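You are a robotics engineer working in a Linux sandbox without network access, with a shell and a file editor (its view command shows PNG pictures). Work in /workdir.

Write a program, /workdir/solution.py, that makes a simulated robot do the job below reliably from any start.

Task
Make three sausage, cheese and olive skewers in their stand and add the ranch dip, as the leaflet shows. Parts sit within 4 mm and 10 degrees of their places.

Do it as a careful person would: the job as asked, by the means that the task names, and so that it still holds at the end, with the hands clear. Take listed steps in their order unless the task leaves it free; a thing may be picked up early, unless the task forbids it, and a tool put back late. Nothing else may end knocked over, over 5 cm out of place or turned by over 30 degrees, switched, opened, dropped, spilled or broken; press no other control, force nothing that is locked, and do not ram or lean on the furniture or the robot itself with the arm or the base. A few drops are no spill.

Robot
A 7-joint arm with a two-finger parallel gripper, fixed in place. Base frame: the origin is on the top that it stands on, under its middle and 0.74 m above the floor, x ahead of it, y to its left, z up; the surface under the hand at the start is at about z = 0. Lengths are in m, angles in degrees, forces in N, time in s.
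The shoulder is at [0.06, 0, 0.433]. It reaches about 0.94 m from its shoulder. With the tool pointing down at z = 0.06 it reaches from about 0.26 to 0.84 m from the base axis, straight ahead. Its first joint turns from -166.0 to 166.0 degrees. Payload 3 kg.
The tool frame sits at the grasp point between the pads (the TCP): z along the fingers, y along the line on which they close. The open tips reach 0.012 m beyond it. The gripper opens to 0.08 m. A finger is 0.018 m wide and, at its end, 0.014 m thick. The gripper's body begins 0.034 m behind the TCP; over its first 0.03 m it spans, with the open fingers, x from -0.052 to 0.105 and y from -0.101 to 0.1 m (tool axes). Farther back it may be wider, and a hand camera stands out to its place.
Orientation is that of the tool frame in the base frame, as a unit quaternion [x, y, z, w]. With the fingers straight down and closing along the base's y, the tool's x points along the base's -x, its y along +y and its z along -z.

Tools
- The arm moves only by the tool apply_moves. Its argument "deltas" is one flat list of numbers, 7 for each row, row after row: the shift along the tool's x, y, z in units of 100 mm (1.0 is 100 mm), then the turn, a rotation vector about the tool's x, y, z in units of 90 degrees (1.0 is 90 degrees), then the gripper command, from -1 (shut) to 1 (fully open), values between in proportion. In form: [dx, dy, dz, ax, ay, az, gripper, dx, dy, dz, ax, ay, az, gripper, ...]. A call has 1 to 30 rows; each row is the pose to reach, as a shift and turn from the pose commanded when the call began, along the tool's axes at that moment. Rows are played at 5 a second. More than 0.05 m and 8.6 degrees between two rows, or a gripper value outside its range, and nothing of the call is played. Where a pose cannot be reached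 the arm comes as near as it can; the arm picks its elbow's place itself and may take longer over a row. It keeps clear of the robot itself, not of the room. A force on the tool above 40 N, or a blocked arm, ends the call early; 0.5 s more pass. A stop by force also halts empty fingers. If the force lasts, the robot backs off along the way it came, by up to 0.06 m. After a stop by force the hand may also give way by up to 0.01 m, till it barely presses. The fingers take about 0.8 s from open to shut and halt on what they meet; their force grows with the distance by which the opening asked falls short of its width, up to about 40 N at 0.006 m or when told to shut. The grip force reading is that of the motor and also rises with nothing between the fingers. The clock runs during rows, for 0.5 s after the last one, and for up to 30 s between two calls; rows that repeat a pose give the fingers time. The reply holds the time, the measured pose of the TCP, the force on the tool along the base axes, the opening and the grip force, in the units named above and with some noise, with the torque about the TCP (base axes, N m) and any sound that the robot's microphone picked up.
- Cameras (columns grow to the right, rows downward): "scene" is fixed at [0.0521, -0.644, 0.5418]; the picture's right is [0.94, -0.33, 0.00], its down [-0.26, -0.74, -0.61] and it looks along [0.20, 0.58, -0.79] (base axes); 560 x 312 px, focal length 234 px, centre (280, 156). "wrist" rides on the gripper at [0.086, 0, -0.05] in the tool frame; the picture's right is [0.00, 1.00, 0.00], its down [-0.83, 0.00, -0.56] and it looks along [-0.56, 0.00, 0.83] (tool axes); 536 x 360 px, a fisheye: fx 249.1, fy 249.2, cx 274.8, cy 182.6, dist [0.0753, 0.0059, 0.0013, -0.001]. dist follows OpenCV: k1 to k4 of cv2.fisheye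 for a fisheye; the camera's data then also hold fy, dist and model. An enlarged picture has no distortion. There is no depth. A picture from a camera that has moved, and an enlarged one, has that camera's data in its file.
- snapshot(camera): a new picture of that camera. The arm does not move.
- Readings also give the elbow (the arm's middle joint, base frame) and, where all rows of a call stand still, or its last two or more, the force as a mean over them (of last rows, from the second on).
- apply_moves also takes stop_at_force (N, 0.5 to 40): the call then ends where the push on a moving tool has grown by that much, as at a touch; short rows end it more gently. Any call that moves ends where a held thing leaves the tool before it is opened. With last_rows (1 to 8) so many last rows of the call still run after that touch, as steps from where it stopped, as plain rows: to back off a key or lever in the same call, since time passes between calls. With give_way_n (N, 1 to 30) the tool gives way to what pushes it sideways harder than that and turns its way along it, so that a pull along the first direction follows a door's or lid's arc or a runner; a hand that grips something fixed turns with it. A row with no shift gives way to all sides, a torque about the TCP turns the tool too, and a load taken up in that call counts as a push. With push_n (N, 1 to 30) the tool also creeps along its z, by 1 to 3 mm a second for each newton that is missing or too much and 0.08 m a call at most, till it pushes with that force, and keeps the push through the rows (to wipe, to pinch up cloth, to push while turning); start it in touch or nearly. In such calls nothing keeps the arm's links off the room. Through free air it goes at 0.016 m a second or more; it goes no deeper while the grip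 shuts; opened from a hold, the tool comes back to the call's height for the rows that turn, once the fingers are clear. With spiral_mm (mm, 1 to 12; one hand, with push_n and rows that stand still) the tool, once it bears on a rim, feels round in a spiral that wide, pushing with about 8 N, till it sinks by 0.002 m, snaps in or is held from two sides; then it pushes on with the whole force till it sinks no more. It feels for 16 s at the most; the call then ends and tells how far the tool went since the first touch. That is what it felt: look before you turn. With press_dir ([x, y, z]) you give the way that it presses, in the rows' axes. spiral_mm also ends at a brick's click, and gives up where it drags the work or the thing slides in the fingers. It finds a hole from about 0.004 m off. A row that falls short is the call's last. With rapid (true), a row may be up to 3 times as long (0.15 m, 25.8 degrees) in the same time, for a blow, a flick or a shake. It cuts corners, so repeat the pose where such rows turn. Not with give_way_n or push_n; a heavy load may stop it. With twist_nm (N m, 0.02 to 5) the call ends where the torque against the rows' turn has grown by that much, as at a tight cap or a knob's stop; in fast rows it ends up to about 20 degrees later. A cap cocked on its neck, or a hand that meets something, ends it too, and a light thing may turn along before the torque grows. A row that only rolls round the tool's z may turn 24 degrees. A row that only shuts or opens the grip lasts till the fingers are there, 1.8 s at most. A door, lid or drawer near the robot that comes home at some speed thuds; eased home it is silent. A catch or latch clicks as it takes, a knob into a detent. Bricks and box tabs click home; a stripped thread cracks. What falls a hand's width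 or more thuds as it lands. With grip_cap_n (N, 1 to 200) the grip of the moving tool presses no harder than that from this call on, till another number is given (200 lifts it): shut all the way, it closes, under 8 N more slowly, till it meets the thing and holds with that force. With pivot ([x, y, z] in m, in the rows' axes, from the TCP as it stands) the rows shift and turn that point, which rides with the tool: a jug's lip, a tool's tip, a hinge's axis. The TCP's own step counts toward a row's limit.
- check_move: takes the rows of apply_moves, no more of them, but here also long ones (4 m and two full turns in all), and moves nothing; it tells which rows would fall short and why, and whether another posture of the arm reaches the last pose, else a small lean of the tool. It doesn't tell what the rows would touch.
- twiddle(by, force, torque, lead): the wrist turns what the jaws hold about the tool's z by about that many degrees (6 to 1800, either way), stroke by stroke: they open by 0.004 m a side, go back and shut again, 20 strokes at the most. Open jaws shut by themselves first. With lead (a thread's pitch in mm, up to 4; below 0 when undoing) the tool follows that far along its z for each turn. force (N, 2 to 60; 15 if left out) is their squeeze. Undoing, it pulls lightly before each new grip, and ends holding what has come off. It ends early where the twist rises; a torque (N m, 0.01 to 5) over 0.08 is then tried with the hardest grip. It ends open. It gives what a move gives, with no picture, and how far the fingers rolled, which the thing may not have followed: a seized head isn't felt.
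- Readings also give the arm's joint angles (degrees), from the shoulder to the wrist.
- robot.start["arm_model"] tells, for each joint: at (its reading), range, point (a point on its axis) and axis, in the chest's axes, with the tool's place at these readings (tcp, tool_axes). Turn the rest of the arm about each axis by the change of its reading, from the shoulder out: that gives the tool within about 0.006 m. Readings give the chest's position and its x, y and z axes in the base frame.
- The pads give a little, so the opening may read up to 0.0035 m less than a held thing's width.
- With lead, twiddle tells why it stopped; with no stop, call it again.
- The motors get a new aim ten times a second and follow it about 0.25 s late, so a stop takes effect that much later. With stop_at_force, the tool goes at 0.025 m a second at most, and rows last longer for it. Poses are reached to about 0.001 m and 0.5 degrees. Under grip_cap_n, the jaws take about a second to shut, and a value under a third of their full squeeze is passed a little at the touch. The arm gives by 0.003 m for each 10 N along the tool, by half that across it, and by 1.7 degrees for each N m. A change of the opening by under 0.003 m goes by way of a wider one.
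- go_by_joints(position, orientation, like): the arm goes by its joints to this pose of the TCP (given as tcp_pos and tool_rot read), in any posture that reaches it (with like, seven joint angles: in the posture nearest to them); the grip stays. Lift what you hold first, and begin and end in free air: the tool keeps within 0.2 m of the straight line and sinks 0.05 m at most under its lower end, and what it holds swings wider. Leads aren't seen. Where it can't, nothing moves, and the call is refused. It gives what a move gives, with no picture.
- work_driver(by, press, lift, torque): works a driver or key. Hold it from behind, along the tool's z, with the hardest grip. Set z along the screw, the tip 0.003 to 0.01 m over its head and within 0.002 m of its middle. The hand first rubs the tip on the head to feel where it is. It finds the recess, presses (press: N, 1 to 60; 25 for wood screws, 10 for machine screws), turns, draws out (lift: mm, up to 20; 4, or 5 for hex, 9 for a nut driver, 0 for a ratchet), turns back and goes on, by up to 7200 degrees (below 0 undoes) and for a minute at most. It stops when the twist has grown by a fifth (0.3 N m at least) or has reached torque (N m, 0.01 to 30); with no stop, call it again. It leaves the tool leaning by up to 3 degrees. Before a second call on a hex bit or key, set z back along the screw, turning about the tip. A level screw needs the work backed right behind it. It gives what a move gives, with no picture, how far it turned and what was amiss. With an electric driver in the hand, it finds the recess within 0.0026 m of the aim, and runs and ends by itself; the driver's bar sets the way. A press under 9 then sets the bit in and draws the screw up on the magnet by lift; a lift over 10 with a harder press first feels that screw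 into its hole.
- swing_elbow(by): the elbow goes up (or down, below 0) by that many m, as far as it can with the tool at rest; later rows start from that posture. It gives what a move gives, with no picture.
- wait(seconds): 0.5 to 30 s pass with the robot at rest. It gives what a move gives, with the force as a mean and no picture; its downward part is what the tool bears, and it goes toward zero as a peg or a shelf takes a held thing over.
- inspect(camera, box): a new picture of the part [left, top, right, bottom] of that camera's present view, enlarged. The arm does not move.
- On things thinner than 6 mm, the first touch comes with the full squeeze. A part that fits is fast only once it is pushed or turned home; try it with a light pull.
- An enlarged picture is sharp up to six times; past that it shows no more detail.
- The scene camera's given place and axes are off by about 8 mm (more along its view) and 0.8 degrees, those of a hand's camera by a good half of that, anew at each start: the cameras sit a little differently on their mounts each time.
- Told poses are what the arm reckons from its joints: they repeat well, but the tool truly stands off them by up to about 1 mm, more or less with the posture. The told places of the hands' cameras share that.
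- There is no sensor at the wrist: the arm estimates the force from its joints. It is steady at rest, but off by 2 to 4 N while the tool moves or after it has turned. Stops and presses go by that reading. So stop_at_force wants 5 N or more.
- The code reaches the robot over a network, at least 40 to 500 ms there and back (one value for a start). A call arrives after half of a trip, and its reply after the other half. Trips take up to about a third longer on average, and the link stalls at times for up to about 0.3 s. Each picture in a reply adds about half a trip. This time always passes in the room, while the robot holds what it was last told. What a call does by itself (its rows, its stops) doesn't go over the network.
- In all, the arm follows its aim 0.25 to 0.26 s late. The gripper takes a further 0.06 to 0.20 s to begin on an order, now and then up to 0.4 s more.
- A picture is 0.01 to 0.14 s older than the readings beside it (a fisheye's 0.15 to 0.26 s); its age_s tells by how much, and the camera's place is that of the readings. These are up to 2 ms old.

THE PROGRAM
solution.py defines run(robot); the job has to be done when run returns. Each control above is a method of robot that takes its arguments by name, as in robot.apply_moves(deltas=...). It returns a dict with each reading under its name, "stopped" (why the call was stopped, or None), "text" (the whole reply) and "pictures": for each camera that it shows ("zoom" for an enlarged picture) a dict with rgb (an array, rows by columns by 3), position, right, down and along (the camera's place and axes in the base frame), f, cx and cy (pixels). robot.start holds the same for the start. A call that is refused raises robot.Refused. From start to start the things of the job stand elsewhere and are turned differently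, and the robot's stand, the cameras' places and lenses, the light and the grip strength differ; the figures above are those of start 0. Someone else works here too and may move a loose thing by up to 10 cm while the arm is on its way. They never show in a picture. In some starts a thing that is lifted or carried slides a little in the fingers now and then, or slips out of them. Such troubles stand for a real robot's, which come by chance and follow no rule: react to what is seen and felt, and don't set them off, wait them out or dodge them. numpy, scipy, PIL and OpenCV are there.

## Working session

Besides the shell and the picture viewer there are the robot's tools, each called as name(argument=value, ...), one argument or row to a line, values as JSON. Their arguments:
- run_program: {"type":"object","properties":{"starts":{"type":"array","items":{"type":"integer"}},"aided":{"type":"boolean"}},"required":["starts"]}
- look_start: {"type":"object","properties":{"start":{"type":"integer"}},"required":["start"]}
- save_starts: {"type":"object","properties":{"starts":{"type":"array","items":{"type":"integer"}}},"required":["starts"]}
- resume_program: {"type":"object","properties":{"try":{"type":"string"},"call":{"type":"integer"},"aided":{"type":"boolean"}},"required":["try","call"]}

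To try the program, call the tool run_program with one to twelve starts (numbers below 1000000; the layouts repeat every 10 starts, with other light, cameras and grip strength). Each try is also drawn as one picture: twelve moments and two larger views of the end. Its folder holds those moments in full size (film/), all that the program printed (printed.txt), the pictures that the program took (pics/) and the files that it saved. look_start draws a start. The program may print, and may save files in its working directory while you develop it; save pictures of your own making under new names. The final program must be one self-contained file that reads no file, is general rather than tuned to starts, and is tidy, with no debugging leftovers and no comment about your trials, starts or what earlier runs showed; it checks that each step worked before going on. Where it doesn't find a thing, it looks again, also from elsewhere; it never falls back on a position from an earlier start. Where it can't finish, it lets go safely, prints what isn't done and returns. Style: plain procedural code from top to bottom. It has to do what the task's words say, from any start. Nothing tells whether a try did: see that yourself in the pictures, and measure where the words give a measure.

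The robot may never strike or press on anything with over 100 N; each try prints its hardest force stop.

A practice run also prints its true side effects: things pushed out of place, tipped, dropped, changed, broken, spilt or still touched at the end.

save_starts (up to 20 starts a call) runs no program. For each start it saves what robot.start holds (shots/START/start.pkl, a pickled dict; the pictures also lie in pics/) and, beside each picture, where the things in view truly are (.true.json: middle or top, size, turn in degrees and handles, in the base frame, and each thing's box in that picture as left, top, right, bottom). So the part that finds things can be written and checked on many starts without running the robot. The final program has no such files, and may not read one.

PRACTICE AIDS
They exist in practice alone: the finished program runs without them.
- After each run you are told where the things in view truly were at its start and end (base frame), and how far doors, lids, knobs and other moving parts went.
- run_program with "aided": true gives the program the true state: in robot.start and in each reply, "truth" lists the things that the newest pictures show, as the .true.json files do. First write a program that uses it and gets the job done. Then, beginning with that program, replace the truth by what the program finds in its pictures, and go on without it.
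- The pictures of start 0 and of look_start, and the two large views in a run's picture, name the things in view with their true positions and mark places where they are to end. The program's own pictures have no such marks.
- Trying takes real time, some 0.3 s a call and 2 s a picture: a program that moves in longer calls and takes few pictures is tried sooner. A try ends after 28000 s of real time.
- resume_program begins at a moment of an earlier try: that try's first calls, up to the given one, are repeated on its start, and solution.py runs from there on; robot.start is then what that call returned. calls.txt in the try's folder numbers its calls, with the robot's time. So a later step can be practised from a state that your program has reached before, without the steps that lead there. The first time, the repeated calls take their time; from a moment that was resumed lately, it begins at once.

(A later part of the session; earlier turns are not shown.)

```bash
cd /workdir; cat src/b_shapes.py src/c_vision.py
```

```text
# ---------------------------------------------------------------- shapes
# A shape is a table of edge samples: point, tangent, the two faces' normals, sharpness and weight.
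# A negative weight marks where no edge should be.

def samples(points, tangents, face_a, face_b, sharp):
    columns = [np.broadcast_to(np.asarray(v, float), points.shape) for v in (points, tangents, face_a, face_b)]
    return np.column_stack(columns + [np.full(len(points), float(sharp)), np.ones(len(points))])


def circle(count):
    a = np.arange(count) * 2 * np.pi / count
    return np.c_[np.cos(a), np.sin(a), 0 * a], np.c_[-np.sin(a), np.cos(a), 0 * a]


def rim(centre, radius, normal=UP, count=24):
    out, along = circle(count)
    return samples(np.asarray(centre) + radius * out, along, normal, normal, True)


def revolved(profile, spacing, count=48):
    """A convex body of revolution from its (radius, z) corners, listed upward."""
    out, along = circle(count)
    profile = np.array(profile, float)
    slopes = unit(np.diff(profile, axis=0))
    normals = [np.array([0.0, -1.0])] + [np.array([dz, -dr]) for dr, dz in slopes] + [np.array([0.0, 1.0])]
    parts = []
    for k, (radius, z) in enumerate(profile):
        below, above = normals[k], normals[k + 1]
        parts.append(samples(radius * out + z * UP, along, below[0] * out + below[1] * UP,
                             above[0] * out + above[1] * UP, below @ above < 0.75))
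    for k, (dr, dz) in enumerate(slopes):
        steps = int(np.ceil(np.linalg.norm(profile[k + 1] - profile[k]) / spacing))
        sides = [dz * (out + side * np.pi / count * along) - dr * UP for side in (-1, 1)]
        for share in (np.arange(steps) + 0.5) / steps:
            radius, z = profile[k] + share * (profile[k + 1] - profile[k])
            parts.append(samples(radius * out + z * UP, dr * out + dz * UP, sides[0], sides[1], False))
    return np.vstack(parts)


def block(size, spacing, rounding=0.0):
    inner, eye, parts = np.array(size) / 2 - rounding, np.eye(3), []
    for k in range(3):
        steps = int(np.ceil(size[k] / spacing))
        line = np.outer((np.arange(steps) + 0.5) / steps - 0.5, eye[k] * 2 * inner[k])
        for a, b in [(i * eye[k - 1], j * eye[k - 2]) for i in (-1, 1) for j in (-1, 1)]:
            for arc in ((0, 15, 30), (30, 45, 60), (60, 75, 90)) if rounding else ((0, 45, 90),):
                face_a, out, face_b = (level(angle) @ [a, b, UP] for angle in arc)
                parts.append(samples(line + (a + b) * inner + rounding * out, eye[k], face_a, face_b, arc[1] == 45))
    return np.vstack(parts)


def hole_rims(kind, radius):
    return [rim(side * UP * SIZE[kind][2] / 2, radius, side * UP) for side in (-1, 1)]


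def make_shapes():
    sockets = [rim((x, 0, 0.015), radius, count=20) for x in SOCKETS for radius in (0.005, 0.0021)]
    olive = [(0.0068, -0.012), (0.0094, -0.007), (0.0104, 0.0), (0.0094, 0.007), (0.0068, 0.012)]
    pot, out = [(0.0212, -0.02), (0.0246, 0.0192), (0.0243, 0.0199), (0.0236, 0.0202)], circle(48)[0]
    pick = revolved([(0.00105, -0.0525), (0.00175, -0.051), (0.00175, 0.0445), (0.0005, 0.0525)], 0.001, 32)
    beyond = np.vstack([revolved([(radius, low), (radius, high)], 0.001, 32) for radius, low, high in
                        ((0.00175, 0.049, 0.061), (0.00175, -0.061, -0.053), (0.001, -0.059, -0.053))])
    beyond = beyond[beyond[:, 12] == 0] * np.r_[np.ones(13), -0.7]
    return {
        "stand": np.vstack([block(SIZE["stand"], 0.005), rim((RECESS, 0, 0.015), RECESS_RADIUS, count=40)] + sockets),
        "socket": np.vstack([rim((0, 0, 0), 0.005, count=40), rim((0, 0, 0), 0.0021, count=40)]),
        "recess": rim((0, 0, 0), RECESS_RADIUS, count=80),
        "rest": block(SIZE["rest"], 0.004),
        "pick": pick,
        "tip": pick[pick[:, 2] > 0.008],
        "ends": np.vstack([pick[abs(pick[:, 2]) > 0.04], beyond]),
        "hole": rim((0, 0, 0), 0.00245, count=40),
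        "sausage": np.vstack([revolved([(0.015, -0.008), (0.015, 0.008)], 0.002)] + hole_rims("sausage", 0.0035)),
        "cheese": np.vstack([block(SIZE["cheese"], 0.002, 0.0006)] + hole_rims("cheese", 0.00245)),
        "olive": np.vstack([revolved(olive, 0.0015)] + hole_rims("olive", 0.0035)),
        "pot": np.vstack([revolved(pot, 0.002), rim(UP * 0.019, 0.0227, 0.3 * UP + out, 48), rim(UP * 0.0133, 0.0221, 0.3 * UP - out, 48)]),
    }


SHAPES = make_shapes()


# ---------------------------------------------------------------- pictures
# A view is a picture of the hand camera with the tool's pose and opening at that moment.

def camera_pose(view):
    return chain(view["tool"], arm.mount)


def project(view, points, camera=None):
    """Pixels of points given in the base frame, or in the frame in which the camera's pose is given."""
    position, axes = camera_pose(view) if camera is None else camera
    x, y, z = np.moveaxis((np.asarray(points, float) - position) @ axes, -1, 0)
    if "dist" in view:
        off = np.hypot(x, y) + 1e-9
        angle = np.minimum(np.arctan2(off, z), 1.6)
        scale = angle * np.polyval(list(view["dist"][::-1]) + [1.0], angle ** 2) / off
    else:
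        scale = 1 / np.maximum(z, 1e-3)
    return np.stack([view["cx"] + view["f"] * x * scale, view["cy"] + view.get("fy", view["f"]) * y * scale], -1)


def lookup(image, pixels):
    pixels = pixels.astype(np.float32)
    return cv2.remap(image, pixels[..., 0], pixels[..., 1], cv2.INTER_LINEAR, borderValue=0)


def blank_out(image, pixels):
    cv2.fillConvexPoly(image, cv2.convexHull(np.clip(pixels, -3000, 3000).astype(np.int32)), 0)


def free_pixels(view):
    """1 where the picture shows the room, 0 where it shows the hand or nothing."""
    if "free" not in view:
        free = np.ones(view["rgb"].shape[:2], np.float32)
        for low, high in finger_boxes(view["gap"]) + [((0, -0.1, -0.06), HAND[0][1])]:
            blank_out(free, project(view, box_corners(np.array(low) - arm.slack, np.array(high) + arm.slack), arm.mount))
        if "dist" in view:
            rows, columns = np.indices(free.shape)
            free[(rows > 0.92 * len(free)) | (np.hypot(columns - view["cx"], rows - view["cy"]) > 1.08 * view["f"])] = 0
        view["free"] = free
    return view["free"]


def log_colours(view):
    """Per pixel: log red/green, log green/blue and log green."""
    smooth = cv2.GaussianBlur(view["rgb"].astype(np.float32), (0, 0), 0.7 if "dist" in view else 1.5)
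    r, g, b = cv2.split(np.log(smooth + 4))
    return np.dstack([r - g, g - b, g])


def table_colour(views):
    pixels = np.vstack([log_colours(view)[free_pixels(view) > 0] for view in views])
    a, b, light = pixels.T
    wood = pixels[(a > 0.05) & (a < 0.45) & (b > 0.18) & (b < 0.7) & (light > np.median(light) - 0.35)]
    return np.median(wood, axis=0)


def colour_mask(view, kind):
    """1 where a pixel has the colour of that kind of thing, judged against the table's colour."""
    if "tones" not in view:
        view["tones"] = (log_colours(view) - world.table_colour).astype(np.float32)
    a, b, light = cv2.split(view["tones"])
    rules = {
        "table": lambda: (abs(a) < 0.075) & (b > -0.11) & (b < 0.16) & (light > -0.55),
        "paper": lambda: (a + b < -0.22) & (light > -0.6),
        "stand": lambda: (light < -0.28) & (a + b > -0.33) & (a - b > 0.02),
        "rest": lambda: (a + b < -0.3) & (light < 0.05),
        "sausage": lambda: (a - b > 0.24) & (a > 0.1) & ((light > -0.5) | (a > 0.27)),
        "cheese": lambda: (b > 0.26) & (a > 0.03) & (b > a + 0.12),
        "olive": lambda: (a < -0.07) & (b > 0.05),
        "pot": lambda: (a + b < -0.42) & (light < 0.15),
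        "dip": lambda: (a + b < -0.2) & (light > 0.05),
    }
    return rules[kind]().astype(np.float32)


def contrasts(view):
    """Per pixel: brightness, red against green and yellow against blue, with about the same grain in light and shade."""
    r, g, b = cv2.split(np.sqrt(view["rgb"].astype(np.float32) + 4))
    return cv2.GaussianBlur(np.dstack([(r + g + b) / 3, r - g, (r + g) / 2 - b]), (0, 0), 0.7 if "dist" in view else 1.3)


def line_map(view):
    """How much each pixel stands out from both sides of a thin line through it (0 to 1)."""
    image = contrasts(view) * np.float32([1, 1, 1.5])
    grid, best = np.dstack(np.indices(image.shape[:2])[::-1]), 0
    for angle in range(0, 180, 15):
        along, across = level(angle)[:2], 3.5 * level(angle + 90)[:2]
        left, right = image - lookup(image, grid - across), image - lookup(image, grid + across)
        ridge = np.sqrt(np.maximum((left * right).sum(2), 0)) - 0.35 * np.linalg.norm(left - right, axis=2)
        best = np.maximum(best, np.median([lookup(ridge, grid + step * along) for step in range(-8, 9, 2)], axis=0))
    return np.tanh(best) * free_pixels(view)


def edge_maps(view, blur):
    """For 12 directions, how near each pixel is to an edge of that direction (0 to 1)."""
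    if "edges" not in view:
        image = contrasts(view)
        gx, gy = cv2.Sobel(image, -1, 1, 0, scale=0.125), cv2.Sobel(image, -1, 0, 1, scale=0.125)
        xx, xy, yy = (gx * gx).sum(2), (gx * gy).sum(2), (gy * gy).sum(2)
        angle = 0.5 * np.arctan2(2 * xy, xx - yy)
        strength = np.sqrt(0.5 * (xx + yy + np.hypot(xx - yy, 2 * xy)))
        normal = np.dstack([np.cos(angle), np.sin(angle)])
        grid = np.dstack(np.indices(strength.shape)[::-1])
        before, after = lookup(strength, grid - normal), lookup(strength, grid + normal)
        crest = (strength > before) & (strength >= after)
        crest[[0, 1, -2, -1]] = crest[:, [0, 1, -2, -1]] = False
        offset = (after - before)[crest] / (2 * (2 * strength - before - after)[crest] + 1e-9)
        x, y = (grid[crest] + offset[:, None] * normal[crest]).T
        weight = strength[crest] ** 3 / (strength[crest] ** 3 + max(0.05, 2.8 * np.median(strength)) ** 3)
        maps = np.zeros((12,) + strength.shape, np.float32)
        for k in range(12):
            share = weight * np.clip(1.9 - abs(wrap(np.degrees(angle[crest]) - 15 * k, period=180)) / 15, 0, 1)
            on = share > 0.02
            for dx in (0, 1):
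                for dy in (0, 1):
                    col, row = x[on].astype(int) + dx, y[on].astype(int) + dy
                    np.add.at(maps[k], (row, col), share[on] * (1 - abs(col - x[on])) * (1 - abs(row - y[on])))
        view["edges"] = {0: maps}
    if blur not in view["edges"]:
        spread = [cv2.GaussianBlur(m, (0, 0), blur) for m in view["edges"][0]]
        view["edges"][blur] = np.tanh(np.vstack(spread) * blur * 3.0) * np.tile(free_pixels(view), (12, 1))
    return view["edges"][blur]


def outline(shape, pose, view, camera):
    """The shape's edge samples that show in the view: their points, direction numbers and weights."""
    sight = carry(undo(pose), camera[0]) - shape[:, :3]
    front_a, front_b = (sight * shape[:, 6:9]).sum(1) > 0, (sight * shape[:, 9:12]).sum(1) > 0
    shown = shape[(front_a != front_b) | (front_a & (shape[:, 12] > 0))]
    pixels = project(view, carry(pose, shown[:, :3]), camera)
    step = project(view, carry(pose, shown[:, :3] + 1e-4 * shown[:, 3:6]), camera) - pixels
    direction = np.round(np.degrees(np.arctan2(step[:, 0], -step[:, 1])) / 15).astype(int) % 12
    seen = lookup(free_pixels(view), pixels[None])[0] > 0.5 if len(shown) else np.zeros(0, bool)
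    return shown[seen, :3], direction[seen], shown[seen, 13]


def fit(shape, pose, views, shift, tilt=(0, 0, 0), pivot=(0, 0, 0), in_hand=False, rounds=12, frame=np.eye(3)):
    """Move a shape until its outline lies on the views' edges; gives its pose and the share that does (0 to 1).

    shift and tilt are the doubts about the pose: along the axes of frame, and about the shape's own
    axes through pivot. With in_hand the pose is in the tool's frame.
    """
    doubt = np.r_[np.broadcast_to(shift, 3), tilt].astype(float)
    free, pivot = doubt > 0, np.asarray(pivot, float)
    cameras = [arm.mount if in_hand else camera_pose(view) for view in views]

    def poses_of(changes):
        full = np.zeros((len(changes), 6))
        full[:, free] = changes * doubt[free]
        axes = pose[1] @ turn(full[:, 3:])
        return pose[0] + full[:, :3] @ frame.T + pose[1] @ pivot - axes @ pivot, axes

    def support(changes, blur=None):
        positions, axes = poses_of(changes)
        total, count = np.zeros(len(changes)), 0.0
        for view, camera in zip(views, cameras):
            points, direction, weight = outline(shape, (positions[0], axes[0]), view, camera)
            if len(points) < 4:
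                continue
            pixels = project(view, points @ axes.transpose(0, 2, 1) + positions[:, None], camera)
            scatter = np.sqrt(np.median(((pixels - pixels[0]) ** 2).sum(2)))
            maps = edge_maps(view, blur or 2 ** int(np.clip(np.round(np.log2(scatter / 2.5 + 0.01)), 0, 3)))
            rows = len(maps) // 12
            pixels[..., 1] = np.clip(pixels[..., 1], 0, rows - 1) + direction * rows
            total += lookup(maps, pixels) @ weight
            count += weight[weight > 0].sum()
        return total / max(count, 0.25 * len(shape) ** 0.8)

    best, spread = np.zeros(free.sum()), np.eye(free.sum())
    for _ in range(rounds if free.any() else 0):
        changes = np.vstack([best, best + world.random.standard_normal((80 + 60 * len(best), len(best))) @ np.linalg.cholesky(spread).T])
        merit = support(changes) - 0.004 * (changes ** 2).sum(1)
        top = changes[np.argsort(-merit)[:len(changes) // 12]]
        best = top[:len(top) // 2].mean(0)
        spread = 0.8 * (top - best).T @ (top - best) / len(top) + 0.2 * spread
    positions, axes = poses_of(best[None])
    return (positions[0], axes[0]), support(best[None], 1)[0]


# ---------------------------------------------------------------- finding things

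def ground_grid(centre, half, z):
    line = np.arange(-half, half + CELL / 2, CELL)
    x, y = np.meshgrid(centre[0] + line, centre[1] + line, indexing="ij")
    return np.dstack([x, y, np.full_like(x, z)])


def from_above(view, grid, *kinds):
    """Where the view sees the grid's points, and its colour masks there."""
    pixels = project(view, grid)
    sight = grid - camera_pose(view)[0]
    seen = (lookup(free_pixels(view), pixels) > 0.9) & (np.hypot(sight[..., 0], sight[..., 1]) < -2.2 * sight[..., 2])
    return [seen] + [lookup(colour_mask(view, kind), pixels) * seen for kind in kinds]


def stencil(inside, outer, yaw=None):
    """A kernel that averages between two outlines: circles of these radii, or rectangles of these half sizes."""
    x, y, _ = np.moveaxis(ground_grid((0, 0), np.ceil(np.linalg.norm(outer) / CELL) * CELL, 0), -1, 0)
    if yaw is None:
        mask = (np.hypot(x, y) >= inside) & (np.hypot(x, y) < outer)
    else:
        c, s, _ = level(yaw)
        u, v = abs(c * x + s * y), abs(c * y - s * x)
        mask = (u < outer[0]) & (v < outer[1]) & ((u >= inside[0]) | (v >= inside[1]))
    return (mask / mask.sum()).astype(np.float32)


def peaks(score, grid, floor, spacing):
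    top = (score == ndimage.maximum_filter(score, int(spacing / CELL) | 1)) & (score > floor)
    found = []
    for i, j in sorted(zip(*np.nonzero(top)), key=lambda cell: -score[cell]):
        if all(apart(grid[i, j], grid[cell]) > spacing / 2 for cell in found):
            found.append((i, j))
    return found


def spot_round(kind, views, centre, half):
    """Likely places of a piece of food or the pot, best first, as (position, score)."""
    radius, height = SIZE[kind][0] / 2, SIZE[kind][2]
    grid = ground_grid(centre, half, 0.038 if kind == "pot" else 0.015)
    scores = [np.zeros(grid.shape[:2], np.float32)]
    for view in views:
        if kind == "pot":
            _, blue, dip = from_above(view, grid, "pot", "dip")
            ring = cv2.filter2D(cv2.dilate(blue, np.ones((2, 2))), -1, stencil(0.021, 0.027))
            scores.append(np.minimum(2 * ring, cv2.filter2D(dip, -1, stencil(0, 0.019))) - 0.5 * cv2.filter2D(dip, -1, stencil(0.025, 0.029)))
        else:
            _, mask = from_above(view, grid, kind)
            scores.append(cv2.filter2D(mask, -1, stencil(0, radius)) - 1.5 * cv2.filter2D(mask, -1, stencil(radius + 0.006, radius + 0.012)))
    score = np.sort(scores, axis=0)[-min(len(views), 2):].mean(0)
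    return [(np.r_[grid[cell][:2], height / 2 + PLATE_HEIGHT * (wall_distance(grid[cell], "flat") < radius)], score[cell])
            for cell in peaks(score, grid, 0.25, 3.2 * radius) if wall_distance(grid[cell]) > 0]


def spot_block(kind, views, centre, half):
    """The pose of the stand or the pick rest and how well its edges fit, or None."""
    grid = ground_grid(centre, half, SIZE[kind][2])
    layers = [from_above(view, grid, kind) for view in views]
    mask = (sum(layer[1] for layer in layers) / np.maximum(sum(layer[0] * 1.0 for layer in layers), 1)).astype(np.float32)
    half_size, yaws = np.array(SIZE[kind][:2]) / 2, np.arange(0, 180, 5)
    scores = np.array([cv2.filter2D(mask, -1, stencil((0, 0), half_size, yaw))
                       - cv2.filter2D(mask, -1, stencil(half_size + 0.005, half_size + 0.025, yaw)) for yaw in yaws])
    tried = []
    for cell in [c for c in peaks(scores.max(0), grid, 0.3, 0.08) if wall_distance(grid[c]) > 0][:4]:
        position, yaw = np.r_[grid[cell][:2], SIZE[kind][2] / 2], yaws[scores[:, cell[0], cell[1]].argmax()]
        for view in sorted(views, key=lambda v: apart(camera_pose(v)[0], position))[:2]:
            for flip in (0, 180) if kind == "stand" else (0,):
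                pose, merit = fit(SHAPES[kind], upright(position, yaw + flip), [view], (0.006, 0.006, arm.slack), (0, 0, 3), rounds=9)
                tried.append((merit + 0.5 * scores[:, cell[0], cell[1]].max(), merit, (np.r_[pose[0][:2], position[2]], pose[1])))
    return max(tried, key=lambda t: t[0])[:0:-1] if tried else None


def behind_blocks(view, points):
    """Which of the points the stand or the rest hides from the view."""
    hidden = False
    for block in (world.stand, world.rest):
        eye, half = carry(undo(block.pose), camera_pose(view)[0]), np.array(SIZE[block.kind]) / 2 - 0.001
        sight = carry(undo(block.pose), points) - eye + 1e-9
        a, b = (-half - eye) / sight, (half - eye) / sight
        hidden |= np.minimum(a, b).max(-1) < np.minimum(np.maximum(a, b).min(-1), 1)
    return hidden


def spot_fallen(views, centre, half):
    """Likely poses of a fallen pick, best first: straight rows of points that most views show on thin lines."""
    lines = [line_map(view) for view in views]

    def score(points):
        hidden = np.array([behind_blocks(view, points) for view in views])
        values = np.where(hidden, 1, [lookup(line, project(view, points)) for view, line in zip(views, lines)])
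        return np.sort(np.where(hidden, values.min(0), values), axis=0)[-3:-1].mean(0) * ((~hidden).sum(0) > 1)

    grid = np.vstack([ground_grid(centre, half, z) for z in np.arange(0.002, 0.07, 0.003)])
    room = (wall_distance(grid) > 0) & (wall_distance(grid, "low") > 0) & (np.hypot(grid[..., 0], grid[..., 1]) > 0.17)
    a, b = world.random.choice(grid.reshape(-1, 3)[np.argsort(-(score(grid) * room).ravel())[:2500]], (2, 30000))
    middles, axes = (a + b) / 2, unit(b - a)
    rows = middles[:, None] + axes[:, None] * np.linspace(-0.5, 0.5, 22)[:, None] * SIZE["pick"][2]
    merit = np.average(np.sort(np.sqrt(score(rows))), 1, np.linspace(1, 4, 22)) * (1 - 0.5 * axes[:, 2] ** 2)
    merit *= (np.linalg.norm(b - a, axis=1) > 0.03) & (rows[..., 2].min(1) > -0.01) & (rows[..., 2].min(1) < SIZE["stand"][2] + 0.005)
    found = []
    while merit.max() > 0.62 and len(found) < 5:
        best = merit.argmax()
        showing = [view for view in views if not behind_blocks(view, middles[best])]
        found.append(fit(SHAPES["pick"], (middles[best], turn_onto(UP, axes[best])), showing, 0.002, (2, 2, 0)))
        merit *= np.linalg.norm(np.cross(middles - middles[best], axes[best]), axis=1) > 0.015
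    return [pose for pose, support in sorted(found, key=lambda one: -one[1]) if support > 0.33][:3]


def map_room(views):
    """Distance maps to what is on the table besides the job's things: tall (leaflets, walls), low and flat (plates)."""
    grid = ground_grid((0, 0), MAP_HALF, 0)
    seen, table, paper = np.sum([from_above(view, grid, "table", "paper") for view in views], axis=0)
    covered = (seen > 0) & (table < np.maximum(0.5, 0.3 * seen))
    white = (paper > 0.5 * seen) & (seen > 0)

    def grown(mask, by):
        return ndimage.distance_transform_edt(~mask) * CELL <= by if mask.any() else mask

    def wider_than(mask, width):
        return grown(~grown(~mask, width / 2), 0.7 * width) & mask

    beyond = (seen == 0) & (np.hypot(grid[..., 0], grid[..., 1]) > 0.6)
    sheet = ~grown(~grown(white, 0.04), 0.04)
    open_table = grown(~grown(covered | (seen == 0), 0.004), 0.004)
    blots, _ = ndimage.label(open_table)
    open_table &= np.bincount(blots.ravel())[blots] * CELL ** 2 > 0.004
    tall = wider_than((sheet & ~open_table) | beyond, 0.13) & ~beyond
    low = wider_than(covered & ~white & ~tall, 0.125)
    flat = wider_than(~grown(~grown(white & covered, 0.012), 0.012) & ~tall, 0.055)
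    world.maps = {name: ((ndimage.distance_transform_edt(~mask) - ndimage.distance_transform_edt(mask)) * CELL
                         if mask.any() else np.ones(mask.shape)) for name, mask in (("tall", tall), ("low", low), ("flat", flat))}


def wall_distance(points, name="tall"):
    """Level distance to the nearest thing of that map; below zero inside it."""
    cells = np.clip(np.round((np.asarray(points)[..., :2] + MAP_HALF) / CELL).astype(int), 0, len(world.maps[name]) - 1)
    return world.maps[name][cells[..., 0], cells[..., 1]]
```

```bash
cd /workdir; cat src/d_motion.py
```

```text
# ---------------------------------------------------------------- room to move
# A thing has a kind, a pose and a base: the stand or the rest that it sits in, or None.

def make_skins():
    skins = {kind: SHAPES[kind][::3, :3] for kind in FOOD + ("pot",)}
    skins.update({kind: box_skin(-np.array(SIZE[kind]) / 2, np.array(SIZE[kind]) / 2, 0.008) for kind in ("stand", "rest")})
    skins["pick"] = np.vstack([circle(4)[0] * (0.003 + 0.025 * z) + z * UP for z in np.linspace(-0.0525, 0.0525, 22)])
    return skins


SKINS = make_skins()
HAND_SKIN = np.vstack([box_skin(low, high, 0.02) for low, high in HAND])


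def corners(kind, pose, margin=0.0):
    half = np.array(SIZE[kind]) / 2 + margin
    return carry(pose, box_corners(-half, half))


def obstacles(*without):
    return np.vstack([np.zeros((0, 3))] + [carry(thing.pose, SKINS[thing.kind]) for thing in world.things
                                          if all(thing is not other for other in (arm.load, *without))])


def wrist_centre(pose):
    flange = backed(pose, 0.21)[0]
    inward = SHOULDER - flange
    return flange + 0.088 * unit(inward - (inward @ pose[1][:, 2]) * pose[1][:, 2])


def reach_margin(pose):
    """How far the wrist is from being too near to the shoulder or too far from it."""
    stretch = np.linalg.norm(wrist_centre(pose) - SHOULDER)
    return min(stretch - 0.21, 0.70 - stretch)


def gaps(pose, opening, points, loaded=False):
    """Distances from each part of the hand, and from its load if asked, to the points and to the room."""
    points = points[np.linalg.norm(points - backed(pose, 0.08)[0], axis=1) < 0.22]
    found = list(box_distances(carry(undo(pose), points), HAND + finger_boxes(opening)))
    body, tips = carry(pose, HAND_SKIN), carry(pose, finger_tips(opening))
    if loaded:
        load, half = chain(pose, arm.held), np.array(SIZE[arm.load.kind]) / 2
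        found += list(box_distances(carry(undo(load), points), [(-half, half)]))
        tips = np.vstack([tips, corners(arm.load.kind, load)])
        found.append(tips[:, 2].min() - PLATE_HEIGHT)
    found += list(box_distances(np.vstack([body, tips]), ROBOT_BASE))
    body = np.vstack([body, wrist_centre(pose) + box_corners([-0.05] * 3, [0.05] * 3)])
    every = np.vstack([body, tips])
    wall, z = wall_distance(every), every[:, 2]
    return np.array(found + [
        body[:, 2].min() - PLATE_HEIGHT,
        np.maximum(wall_distance(tips, "flat"), 4 * (tips[:, 2] - PLATE_HEIGHT)).min(),
        np.maximum(wall_distance(every, "low"), z - CLUTTER_HEIGHT).min(),
        (wall * np.sin(LEAFLET_LEAN) + z * np.cos(LEAFLET_LEAN)).min() - 0.004,
        np.maximum(wall + LEAFLET_OVERHANG, z - LEAFLET_HEIGHT).min()])


def strain(poses, opening, points):
    """How awkward these poses of one orientation are; infinite where the hand does not fit or reach."""
    _, _, _, yaw, tilt, roll = to_polar(poses[0])
    margin, least = min(reach_margin(pose) for pose in poses), 1.0
    if abs(yaw - 45) > 152 or margin < 0:
        return np.inf
    for pose in poses:
        least = np.minimum(least, gaps(pose, opening, points))
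        if least.min() < 0.002:
            return np.inf
    return 3 * np.exp(-least / 0.005).sum() + 2 * np.exp(-margin / 0.012) + 0.5 * ((yaw - 30) / 150) ** 4 + (np.hypot(tilt, roll) / 40) ** 2


# ---------------------------------------------------------------- the arm's posture

def read_model(start):
    model, chest = start["arm_model"], (np.array(start["chest position"]), np.transpose(start["chest axes"]))
    arm.pivots, arm.axes, arm.at = carry(chest, model["point"]), unit(model["axis"] @ chest[1].T), np.array(model["at"])
    position, axes = chain(chest, (np.array(model["tcp"]), np.transpose(model["tool_axes"])))
    arm.tool_at = position, Rotation.from_matrix(axes).as_matrix()
    arm.limits = np.transpose(model["range"]) + [[3], [-2]]
    arm.limits[:, 4] = -WRIST_FLIP, WRIST_FLIP


def forward(joints):
    """The tool's pose at these joint angles, and how it moves with each of them."""
    pose, pivots, axes = (np.zeros(3), np.eye(3)), [], []
    for pivot, axis, spin in zip(arm.pivots, arm.axes, turn(arm.axes * (joints - arm.at)[:, None])):
        pivots.append(carry(pose, pivot))
        axes.append(pose[1] @ axis)
        pose = chain(pose, (pivot - spin @ pivot, spin))
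    pose = chain(pose, arm.tool_at)
    return pose, np.hstack([np.cross(axes, pose[0] - pivots), axes]).T


def follow(joints, path):
    """The joint angles after the path, the joints moving the least; None if one nears its end or the wrist flips."""
    low, high = np.minimum(arm.limits[0], joints - 0.5), np.maximum(arm.limits[1], joints + 0.5)
    pose, rates = forward(joints)
    for goal in path:
        for _ in range(40):
            miss = np.r_[goal[0] - pose[0], np.radians(pose[1] @ turn_vector(pose, goal))]
            size = np.linalg.norm(miss)
            if size < 0.002:
                break
            joints = joints + np.degrees(rates.T @ np.linalg.solve(rates @ rates.T + 1e-4 * np.eye(6), miss / max(1, size / 0.07)))
            pose, rates = forward(joints)
        if size >= 0.002 or (joints < low).any() or (joints > high).any():
            return None
    return joints


def natural(*path):
    """The joint angles after the path when the arm comes to it from a posture with the elbow up, or None."""
    azimuth, _, _, yaw, _, _ = to_polar(path[0])
    return follow(np.array([azimuth, 15, 0, 130, 0, 45, -yaw]), path)


# ---------------------------------------------------------------- moving

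def note(reply):
    arm.pose = np.array(reply["tcp_pos"], float), Rotation.from_quat(reply["tool_rot"]).as_matrix()
    arm.gap, arm.joints = reply["finger_gap"], np.array(reply["joint angles"], float)
    return reply["stopped"]


def check_load(stopped):
    if arm.load and (arm.gap < 0.4 * SIZE[arm.load.kind][0] or "left the tool" in (stopped or "")):
        thing, arm.load = arm.load, None
        thing.pose, thing.failures = upright(np.r_[chain(arm.pose, arm.held)[0][:2], 0.01]), -1
        raise Trouble(f"the {thing.kind} left the fingers")


def rows_for(poses):
    rows, last = [], np.zeros(3)
    for pose in poses:
        vector = turn_vector(arm.aim, pose)
        last = min(vector, vector - 360 * unit(vector), key=lambda v: np.linalg.norm(v - last))
        rows += [*(10 * (pose[0] - arm.aim[0]) @ arm.aim[1]), *(last / 90), arm.opening / 0.04 - 1]
    return [float(value) for value in rows]


def play(poses, **options):
    """One call through these poses; gives why it was stopped, or None."""
    stopped = note(arm.robot.apply_moves(deltas=rows_for(poses), grip_cap_n=arm.squeeze, **options))
    astray = np.linalg.norm(arm.pose[0] - poses[-1][0]) > 0.003 or np.linalg.norm(turn_vector(arm.pose, poses[-1])) > 1.5
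    arm.aim = arm.pose if stopped or astray else between(poses[-1], arm.pose, 0.3)
    check_load(stopped)
    return stopped


def glide(path, step=0.04, **options):
    """Follow the poses with a soft start and stop, by about step in a row."""
    path = [arm.aim] + path
    lengths = [max(np.linalg.norm(b[0] - a[0]) / step, np.linalg.norm(turn_vector(a, b)) / 7, 1e-6) for a, b in zip(path, path[1:])]
    marks = np.r_[0, np.cumsum(lengths)]
    calls = int(np.ceil(marks[-1] / 25))
    for call in range(calls):
        count = int(np.ceil(marks[-1] / calls)) + 2
        speeds = np.minimum(np.minimum(np.arange(count) + 1, count - np.arange(count)) / 3, 1)
        places = np.interp((call + np.cumsum(speeds) / speeds.sum()) * marks[-1] / calls, marks, np.arange(len(path)))
        poses = [between(path[k], path[k + 1], place - k) for place in places for k in [min(int(place), len(path) - 2)]]
        stopped = play(poses + poses[-1:], **options)
        if stopped:
            return stopped
    return None


def go(*path, step=0.02, **options):
    stopped = glide(list(path), step, **options)
    if stopped or np.linalg.norm(arm.pose[0] - path[-1][0]) > 0.008:
        raise Trouble(f"the hand did not get where it should ({stopped or 'out of reach'})")


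def settle(pose, point):
    """Go to the pose, then take out the sideways miss that the arm's friction leaves at this point of the tool."""
    go(pose, step=0.01)
    for _ in range(3):
        miss = carry(pose, point) - carry(arm.pose, point)
        if np.hypot(*miss[:2]) < 0.0005:
            break
        play([shifted(arm.aim, 0.7 * miss)] * 2)


def feel(pose, step=0.002):
    """Creep to the pose; tells whether something is in the way, which it is where the hand is stopped twice at one place."""
    last = None
    for _ in range(5):
        if not glide([pose], step, stop_at_force=TOUCH_FORCE):
            return False
        if last is not None and np.linalg.norm(arm.pose[0] - last) < 0.001:
            break
        last, step = arm.pose[0], min(step, 0.0015)
    return True


def grip(opening):
    arm.opening = min(opening, 0.08)
    for _ in range(3):
        if not play([arm.aim] * 3):
            return


def reachable(path):
    every = int(np.ceil(len(path) / 29))
    return "fall short" not in arm.robot.check_move(deltas=rows_for(path[-2::-every][::-1] + path[-1:]))["text"]


def is_clear(path):
    """Whether the hand and its load keep their distance along the path, or as much of it as they have at its ends."""
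    points, opening, loaded = obstacles(), max(arm.gap, arm.opening), arm.load is not None
    first, last = (gaps(pose, opening, points, loaded) for pose in (arm.aim, path[-1]))
    needed = np.minimum(np.minimum(first, last) - 0.003, 0.018)
    return all((gaps(pose, opening, points, loaded) >= needed).all() for pose in path[1::2] + path[::2])


def holds_pot():
    return arm.load is not None and arm.load.kind == "pot"


def routes(goal):
    """Ways up, round the robot and down to the goal, the lowest first."""
    start, end = to_polar(arm.aim), to_polar(goal)
    for rise in (0, 0.02, 0.04, 0.07, 0.1, 0.14, 0.19, 0.25):
        for pull, slant in ((0, 1), (0.4, 1), (0.4, 0), (0.8, 1), (0.8, 0)):
            stops = [start, start.copy(), end.copy(), end]
            for stop in stops[1:3]:
                stop[1] += pull * (0.4 - stop[1])
                stop[2] = max(start[2], end[2]) + rise
                stop[4:] *= 1 if holds_pot() else slant
            path = []
            for a, b in zip(stops, stops[1:]):
                count = int(np.ceil(np.abs((b - a) / (3, 0.02, 0.02, 8, 6, 6)).max()))
                path += [from_polar(a + (b - a) * (k + 1) / count) for k in range(count)]
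            yield path + [goal]


def travel(goal, then=()):
    """Go to the goal if there is a way to it and the arm can go on through the further poses."""
    if natural(goal, *then) is None:
        return False
    ways = (path for path in routes(goal) if is_clear(path) and follow(arm.joints, path + list(then)) is not None)
    for path in islice(ways, 4):
        if reachable(path + list(then)):
            stopped = glide(path, 0.025 if arm.load else 0.04)
            if stopped and "blocked" not in stopped:
                raise Trouble(f"the hand was stopped on its way ({stopped})")
            return not stopped and np.linalg.norm(arm.pose[0] - goal[0]) < 0.008
    return False


def straighten(beyond):
    """Where a joint has drifted more than this from the natural posture, go back to that, as near to here as is clear."""
    for rise in (0, 0.03, 0.06, 0.1, 0.15, 0.2):
        polar = to_polar(arm.aim)
        goal = from_polar(polar + (0, min(8 * rise, 1) * (0.4 - polar[1]), rise, 0, 0, 0))
        joints = natural(goal)
        if joints is None:
            continue
        if rise == 0 and abs(joints - arm.joints).max() < beyond:
            return
        path = [forward(arm.joints + share * (joints - arm.joints))[0] for share in np.linspace(0, 1, 25)]
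        if is_clear(path) and not (holds_pot() and max(angle_between(pose[1] @ arm.held[1][:, 2], UP) for pose in path) > 8):
            orientation = Rotation.from_matrix(goal[1]).as_quat()
            try:
                stopped = note(arm.robot.go_by_joints(position=goal[0].tolist(), orientation=orientation.tolist(), like=joints.tolist()))
            except arm.robot.Refused:
                continue
            arm.aim = arm.pose
            check_load(stopped)
            return
```

```bash
cd /workdir; cat src/e_look.py
```

```text
# ---------------------------------------------------------------- looking

def told_pose(shot):
    return np.array(shot["position"], float), np.column_stack([shot["right"], shot["down"], shot["along"]])


def picture(points=None):
    """A new view: the whole picture, or an enlargement round these points."""
    if points is None:
        shot = arm.robot.snapshot(camera="wrist")["pictures"]["wrist"]
    else:
        pixels, size = project(dict(arm.lens, tool=arm.pose), points), np.array(arm.lens["rgb"].shape[1::-1])
        half = np.clip(np.ptp(pixels, axis=0).max() / 2 + 4, 45, size.min() / 2)
        middle = np.clip((pixels.min(0) + pixels.max(0)) / 2, half, size - half)
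        box = [int(round(edge)) for edge in (*(middle - half), *(middle + half))]
        shot = arm.robot.inspect(camera="wrist", box=box)["pictures"]["zoom"]
    return dict(shot, tool=chain(told_pose(shot), undo(arm.told_mount)), gap=arm.gap)


def try_look_at(point, distance, yaw, tilt):
    """Bring the point before the camera, as near to the wished distance, yaw against the azimuth and tilt as may be."""
    straighten(40)
    yaw = to_polar(arm.aim)[3] if yaw is None else yaw
    points, choices = obstacles(), []
    for turned in np.arange(-90, 181, 15):
        for tilted in (-15, 0, 10, 20, 30, 40):
            for far in (1, 1.25, 1.5):
                axes = tool_axes(heading(point - SHOULDER) + turned, tilted)
                pose = point - axes @ carry(arm.mount, UP * distance * far), axes
                cramped = 3 * np.exp(-max(reach_margin(pose), 0) / 0.025)
                choices.append((abs(turned - yaw) / 40 + abs(tilted - tilt) / 25 + 3 * (far - 1) + cramped, pose))
    for _, pose in sorted(choices, key=lambda choice: choice[0]):
        if reach_margin(pose) > 0.01 and gaps(pose, max(arm.gap, arm.opening), points, arm.load is not None).min() > 0.028 and travel(pose):
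            return True
    return False


def look_at(point, distance, yaw, tilt):
    if not try_look_at(point, distance, yaw, tilt):
        raise Trouble("there is no place to look from")


def new_thing(kind, pose, base=None):
    thing = SimpleNamespace(kind=kind, pose=pose, base=base, place=None, failures=0, misses=0, fell=False, pushed=False, views=[])
    world.things.append(thing)
    return thing


def forget(thing):
    world.things = [other for other in world.things if other is not thing]


def loose(kind):
    return [thing for thing in world.things if thing.kind == kind and thing.place is None and thing is not arm.load]


def placed(kind, place):
    return next((thing for thing in world.things if thing.kind == kind and thing.place == place), None)


def free_places(kind):
    return [place for place in ((RECESS,) if kind == "pot" else SOCKETS) if not placed(kind, place)]


def seat(kind, place):
    """The pose of a thing that is in its place."""
    foot = {"pick": -SOCKET_DEPTH, "pot": -RECESS_DEPTH, "sausage": 0.0, "cheese": SIZE["sausage"][2],
            "olive": SIZE["sausage"][2] + SIZE["cheese"][2]}[kind]
    return chain(world.stand.pose, upright((place, 0, foot + (SIZE["stand"][2] + SIZE[kind][2]) / 2)))


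def rest_seat(x):
    return chain(world.rest.pose, upright((x, 0, (SIZE["rest"][2] + SIZE["pick"][2]) / 2 - REST_DEPTH)))


def move_block(block, pose):
    for thing in world.things:
        if thing.base is block:
            thing.pose = chain(pose, chain(undo(block.pose), thing.pose))
    block.pose = pose


def sweep(azimuths):
    """Views from high above the table, at those of these azimuths that the arm can reach."""
    views = []
    for azimuth in azimuths:
        start, end = to_polar(arm.aim), np.array([azimuth, 0.39, 0.33, 0, 26, 0])
        raised = np.r_[start[:2], max(start[2], end[2]), start[3:]]
        path = [from_polar(a + (b - a) * share) for a, b, count in ((start, raised, 4), (raised, end, 20)) for share in np.linspace(0, 1, count)]
        if reachable(path):
            go(*path, step=0.04)
            views.append(picture())
    return views


def spot_all(views, blocks):
    """Map the room and list the likely places of these blocks and the other things; tells whether there are enough."""
    world.table_colour = table_colour(views)
    for view in views:
        view.pop("tones", None)
    map_room(views)
    world.things, enough = [], True
    for kind in blocks:
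        found = spot_block(kind, views, (0, 0), 0.8)
        good = found is not None and found[1] > 0.3
        setattr(world, kind, new_thing(kind, found[0]) if good else None)
        enough &= good
    for x in REST_HOLES if world.rest else ():
        new_thing("pick", rest_seat(x), world.rest)
    for kind in FOOD + ("pot",):
        found = [place for place, score in spot_round(kind, views, (0, 0), 0.85) if score > 0.5 and wall_distance(place, "low") > 0]
        for place in found[:5]:
            new_thing(kind, upright(place))
        enough &= len(found) >= (1 if kind == "pot" else 3)
    return enough


def survey():
    """Look over the table on both sides of the hand, and farther round while things are missing."""
    middle = np.clip(to_polar(arm.aim)[0], -50, 50)
    side = 1 if middle < 0 else -1
    views = sweep(middle + side * np.arange(-75, 76, 25))
    if not views:
        raise Trouble("there is no place to look from")
    if not spot_all(views, ("stand", "rest")):
        views += sweep(side * np.arange(side * middle + 100, 131, 25))
        spot_all(views, ("stand", "rest"))
    if world.stand is None:
        raise Trouble("the stand was not found")
    world.azimuths, world.missed = sorted(to_polar(view["tool"])[0] for view in views), world.stand.pose[0]
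    return views


def calibrate():
    """Find the camera's true place on the hand from views of the stand all round; tells whether they agree."""
    box, sightings, first = corners("stand", upright((0, 0, 0))), [], world.stand.pose

    def poses_of(change):
        return (chain(arm.told_mount, (change[:3], turn(change[3:6]))),
                (first[0] + change[6:9], turn(change[9:]) @ first[1]))

    def misses(change):
        mount, stand = poses_of(change)
        seen = [(project(view, carry(stand, box), chain(view["tool"], mount)) - pixels).ravel() / view["f"] / 0.002 for view, pixels in sightings]
        return np.concatenate(seen + [change / (0.005, 0.005, 0.005, 0.6, 0.6, 0.6, 0.1, 0.1, 0.0005, 0.1, 0.1, 30)])

    for yaw, tilt, distance in ((0, 25, 0.26), (-90, 10, 0.24), (-45, 35, 0.22), (45, 0, 0.32), (100, 25, 0.22), (180, 10, 0.25)):
        look_at(world.stand.pose[0], distance, yaw, tilt)
        view = picture(corners("stand", world.stand.pose, 0.012))
        pose, _ = fit(SHAPES["stand"], world.stand.pose, [view], (0.006, 0.006, 0.004), (0, 0, 2))
        pose, support = fit(SHAPES["stand"], pose, [view], 0.0015, (0.6, 0.6, 0.5), rounds=16)
        if support < 0.4:
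            return False
        sightings.append(({key: view[key] for key in ("tool", "f", "cx", "cy")}, project(view, carry(pose, box))))
        answer = least_squares(misses, np.zeros(12), x_scale="jac")
        arm.mount, stand = poses_of(answer.x)
        move_block(world.stand, upright(np.r_[stand[0][:2], first[0][2]], heading(stand[1][:, 0])))
    return np.sqrt(np.mean(answer.fun ** 2)) < 1.5


def hide_food(view):
    """Leave out of the view what the load and the food in its place cover."""
    for thing in world.things:
        if thing.kind != "pick" and (thing.place is not None or thing is arm.load):
            pose = chain(view["tool"], arm.held) if thing is arm.load else thing.pose
            blank_out(free_pixels(view), project(view, corners(thing.kind, pose, 0.002)))
    return view


def measure_block(block):
    """Measure the stand or the rest from where the hand is; tells whether it is still about where it was."""
    view = hide_food(picture(corners(block.kind, block.pose, 0.006)))
    pose, support = fit(SHAPES[block.kind], block.pose, [view], (0.003, 0.003, 0), (0, 0, 1.5), rounds=14)
    if support > 0.33:
        move_block(block, pose)
    return support > 0.33


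def find_block(block):
    """Look for the stand or the rest round its last place, from several sides if need be."""
    for yaw, distance in ((None, 0.28), (-60, 0.33), (60, 0.33)):
        look_at(block.pose[0], distance, yaw, 25)
        found = spot_block(block.kind, [picture()], block.pose[0], 0.28)
        if found and found[1] > 0.3:
            yaw = wrap(heading(found[0][1][:, 0]), heading(block.pose[1][:, 0]), 180 if block is world.rest else 360)
            move_block(block, upright(found[0][0], yaw))
            if measure_block(block):
                return
    raise Trouble(f"the {block.kind} was not found")


def add_spotted(view, centre, half):
    """Take in the food and the pot that the view shows round the centre; gives the things that it shows."""
    view, shown = hide_food(view), []
    for kind in FOOD + ("pot",):
        for place, score in spot_round(kind, [view], centre, half):
            known = [thing for thing in loose(kind) if apart(thing.pose[0], place) < 0.019 and score > 0.35]
            if known:
                known[0].pose = np.r_[place[:2], known[0].pose[0][2]], known[0].pose[1]
                shown.append(known[0])
            elif score > 0.5 and wall_distance(place, "low") > 0 and free_places(kind):
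                shown.append(new_thing(kind, upright(place)))
    return shown


def floor_height(point):
    for block in (world.stand, world.rest):
        if block and (abs(carry(undo(block.pose), point)) < np.array(SIZE[block.kind]) / 2)[:2].all():
            return SIZE[block.kind][2]
    return PLATE_HEIGHT if wall_distance(point, "flat") < 0 else 0.0


def standing(pose):
    return abs(pose[1][2, 2]) > 0.7


def turn_doubts(kind, pose, doubt, slant=0):
    """How a thing on a level floor, or one that may slant by so much, may be turned about its own axes."""
    if standing(pose):
        return slant, slant, doubt if kind == "cheese" else 0
    return doubt, min(doubt, 7) if kind == "olive" else 0, 0


def has_hole(pose, normal, view):
    """Whether the view shows the hole on that face of a cheese cube."""
    face = pose[0] + normal * SIZE["cheese"][2] / 2, turn_onto(UP, normal)
    return fit(SHAPES["hole"], face, [view], 0.0003, rounds=6)[1] > 0.4


def lying_cheese(pose):
    """The pose of a cube whose top has no hole, from looks at its sides until one shows the hole."""
    sides = [level(heading(pose[1][:, 1]) + more) for more in range(0, 360, 90)]
    first = wrap(heading(sides[0]) - heading(pose[0] - SHOULDER), to_polar(arm.aim)[3], 90)
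    for more in (0, 90, -90, 180):
        if try_look_at(pose[0], 0.17, wrap(first + more, 45), -15):
            view = picture(corners("cheese", pose, 0.004))
            side = max(sides, key=lambda normal: normal @ (camera_pose(view)[0] - pose[0]))
            if has_hole(fit(SHAPES["cheese"], pose, [view], 0.001, (0, 0, 1))[0], side, view):
                return pose[0], turn(UP * heading(side)) @ turn([0, 90, 0])
    return pose[0], pose[1] @ turn([0, 90, 0])


def measure_piece(thing):
    """Measure a piece of food or the pot, standing, on its side or aslant on an edge; tells whether it is there."""
    kind, view = thing.kind, picture(corners(thing.kind, thing.pose, 0.008))
    spot, camera = np.r_[thing.pose[0][:2], 0.038 if kind == "pot" else 0.015], camera_pose(view)[0]
    stances = [(turn(UP * yaw), SIZE[kind][2]) for yaw in ((0, 22, 45, 67) if kind == "cheese" else (0,))]
    if kind in ("sausage", "olive"):
        stances += [(turn(UP * yaw) @ turn([0, 90, 0]), SIZE[kind][0]) for yaw in range(0, 180, 30)]
    starts = []
    for axes, height in stances:
        for floor in {floor_height(spot + 0.008 * level(angle)) for angle in range(0, 360, 60)}:
            share = (floor + height / 2 - spot[2]) / (camera[2] - spot[2])
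            starts.append(((np.r_[spot[:2], floor + height / 2] if kind == "pot" else spot + share * (camera - spot)), axes))
    pose, support = None, 0.0
    for slant in (0, 14):
        fits = [fit(SHAPES[kind], start, [view], (0.004, 0.004, 0.003), turn_doubts(kind, start, 15, slant), rounds=12 + slant // 2)
                for start in starts if support < 0.56 and (standing(start) or not slant)]
        if fits:
            rough = max(fits, key=lambda found: found[1])[0]
            close = fit(SHAPES[kind], rough, [view], 0.001, turn_doubts(kind, rough, 2, slant / 7))
            pose, support = close if close[1] > support + slant / 200 else (pose, support)
    if support > 0.4:
        thing.pose, thing.views = pose, [view]
        if kind == "cheese" and not has_hole(pose, pose[1][:, 2], view):
            thing.pose = lying_cheese(pose)
    return support > 0.4


def fit_pick(pose, views):
    """Fit the upper part of a pick that stands in a hole, and may lean in it."""
    pose, _ = fit(SHAPES["tip"], pose, views, (0.0004, 0.0004, 0), (2.2, 2.2, 0), UP * -0.042, rounds=16)
    return fit(SHAPES["tip"], pose, views, (0.0003, 0.0003, 0), (0.3, 0.3, 0), UP * -0.042)


def pick_picture(pose):
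    return picture(carry(pose, box_corners((-0.008, -0.008, 0.008), (0.008, 0.008, 0.056))))


def end_pictures(pose):
    return [picture(carry(pose, end + UP * np.c_[[-0.016, 0.008]])) for end in PICK_ENDS]


def measure_held_pick(slides, both_ways=False):
    """Measure the held pick by its two ends, trying these slides along itself; where it does not show, it is as it was."""
    held, views, fits = arm.held, end_pictures(chain(arm.pose, arm.held)), []
    for view, end in zip(views, carry(held, PICK_ENDS)):
        if end[0] > 0 or end[2] < 0:
            view["free"] = np.ones(view["rgb"].shape[:2], np.float32)

    def fitted(start, shift, tilt):
        return fit(SHAPES["ends"], start, views, shift, tilt, carry(undo(start), PINCH), True, 14, start[1])

    for by in slides:
        for start in [backed(held, by)] + [upended(backed(held, by))] * both_ways:
            fits.append(fitted(start, (0.0004, 0.0005, 0.003 if len(slides) > 1 else 0.0003), (0.7, 2, 0)))
    fits.append(fitted(held, (0.0004, 0.0005, 0.0003), (0.7, 1, 0)))
    turns = [angle_between(pose[1][:, 2], held[1][:, 2]) for pose, _ in fits]
    pose, support = fits[np.argmax([one[1] - 0.008 * min(angle, 184 - angle) for one, angle in zip(fits, turns)])]
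    if support > 0.24:
        arm.held = fitted(pose, 0.0003, (0.4, 0.5, 0))[0]


def measure_held():
    """Measure how the load sits in the fingers; it may have slid and turned in them."""
    kind = arm.load.kind
    if kind == "pick":
        measure_held_pick((-0.006, 0, 0.006, 0.012, 0.018), arm.load.fell)
        return
    views, spin = [picture(corners(kind, chain(arm.pose, arm.held), 0.005))], kind == "cheese"
    close, wide = ((0.001, 0.0007, 0.001), (1, 2, 3 * spin)), ((0.004, 0.001, 0.004), (4, 12, 15 * spin))
    fits = [fit(SHAPES[kind], arm.held, views, *doubts, carry(undo(arm.held), PINCH), True, 14) for doubts in (close, wide)]
    pose, support = fits[0] if fits[0][1] + 0.04 > fits[1][1] else fits[1]
    if support < 0.25:
        raise Trouble(f"the {kind} could not be made out in the fingers")
    arm.held = fit(SHAPES[kind], pose, views, *close, carry(undo(pose), PINCH), True)[0]


def search(kind):
    """Look round where a thing of this kind was last known, then over the whole table."""
    for yaw in (-45, 60):
        look_at(world.missed, 0.3, yaw, 25)
        add_spotted(picture(), world.missed, 0.3)
        if loose(kind):
            return
    for view in sweep(world.azimuths):
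        add_spotted(view, camera_pose(view)[0], 0.4)
    if not loose(kind):
        raise Trouble(f"no further {kind} was found")


def find_piece(kind):
    """The next loose thing of this kind, measured from close by."""
    for _ in range(8):
        if not loose(kind):
            search(kind)
        thing = min(loose(kind), key=lambda t: t.failures + apart(t.pose[0], arm.pose[0]))
        tries = max(thing.failures, 0)
        thing.failures = tries + 1
        look_at(thing.pose[0], 0.18, (0, 90, -60)[tries % 3], 10)
        if not any(shown is thing for shown in add_spotted(picture(), thing.pose[0], 0.16)):
            world.missed = thing.pose[0]
            forget(thing)
        elif measure_piece(thing):
            return thing
    raise Trouble(f"no {kind} could be made out")


def on_floor(pose):
    """The pose of a fallen pick, levelled if it nearly is, with its lower end on what is under it."""
    axis = pose[1][:, 2]
    if abs(axis[2]) < 0.06:
        pose, low = (pose[0], turn_onto(axis, unit(axis * (1, 1, 0))) @ pose[1]), pose[0]
    else:
        low = min(carry(pose, PICK_ENDS), key=lambda end: end[2])
    sunk = floor_height(low) + SIZE["pick"][0] / 2 - low[2]
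    return shifted(pose, UP * sunk) if abs(sunk) < 0.005 else pose


def measure_fallen(pose):
    """Measure a lying or leaning pick from both sides and tell its point from its foot; gives its pose or None."""
    views = []
    for side in (90, -90):
        if try_look_at(pose[0], 0.19, wrap(heading(pose[1][:, 2]) + side - heading(pose[0] - SHOULDER), 45), 10):
            views += end_pictures(pose)
    pose, _ = fit(SHAPES["pick"], pose, views, (0.0015, 0.0015, 0), (1.5, 1.5, 0), rounds=16, frame=pose[1])
    fits = [fit(SHAPES["ends"], backed(turned, by), views, (0.0004, 0.0004, 0.003), (0.4, 0.4, 0), frame=turned[1])
            for turned in (pose, upended(pose)) for by in np.arange(-0.021, 0.022, 0.006)]
    pose, support = max(fits, key=lambda found: found[1])
    return on_floor(pose) if support > 0.22 else None


def find_fallen(thing):
    """Look for a pick round the place where it was lost, then farther off."""
    for centre in thing.pose[0] * (1, 1, 0) + np.array([np.zeros(3)] + [0.22 * level(angle) for angle in range(0, 360, 60)]):
        if not 0.17 < apart(centre, SHOULDER) < 0.7 or wall_distance(centre) < 0:
            continue
        views = [picture() for yaw, tilt in ((-60, 10), (0, 30), (60, 10), (180, 10)) if try_look_at(centre, 0.28, yaw, tilt)]
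        for likely in spot_fallen(views, centre, 0.17) if len(views) > 2 else ():
            pose = measure_fallen(likely)
            if pose is not None:
                thing.pose, thing.fell = pose, True
                return thing
    raise Trouble("the fallen pick was not found")


def measure_in_rest(thing):
    """Measure a pick in the hole of the rest that it is nearest to; tells whether it is there."""
    hole = min(REST_HOLES, key=lambda x: apart(rest_seat(x)[0], thing.pose[0]))
    for yaw in (0, 90, -60):
        look_at(rest_seat(hole)[0] + UP * 0.02, 0.17, yaw, 5)
        if measure_block(world.rest):
            thing.views = [pick_picture(rest_seat(hole))]
            pose, support = fit_pick(rest_seat(hole), thing.views)
            if support > 0.25:
                thing.pose, thing.base = pose, world.rest
                return True
        find_block(world.rest)
    return False


def find_pick():
    """The next pick, in the rest or fallen, measured from close by."""
    if not loose("pick"):
        raise Trouble("no further pick was found")
    thing = min(loose("pick"), key=lambda t: t.failures - apart(t.pose[0], SHOULDER))
    over_hole = world.rest and standing(thing.pose) and min(apart(rest_seat(x)[0], thing.pose[0]) for x in REST_HOLES) < 0.008
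    thing.failures += 1
    if over_hole and measure_in_rest(thing):
        return thing
    thing.base = None
    return find_fallen(thing)
```

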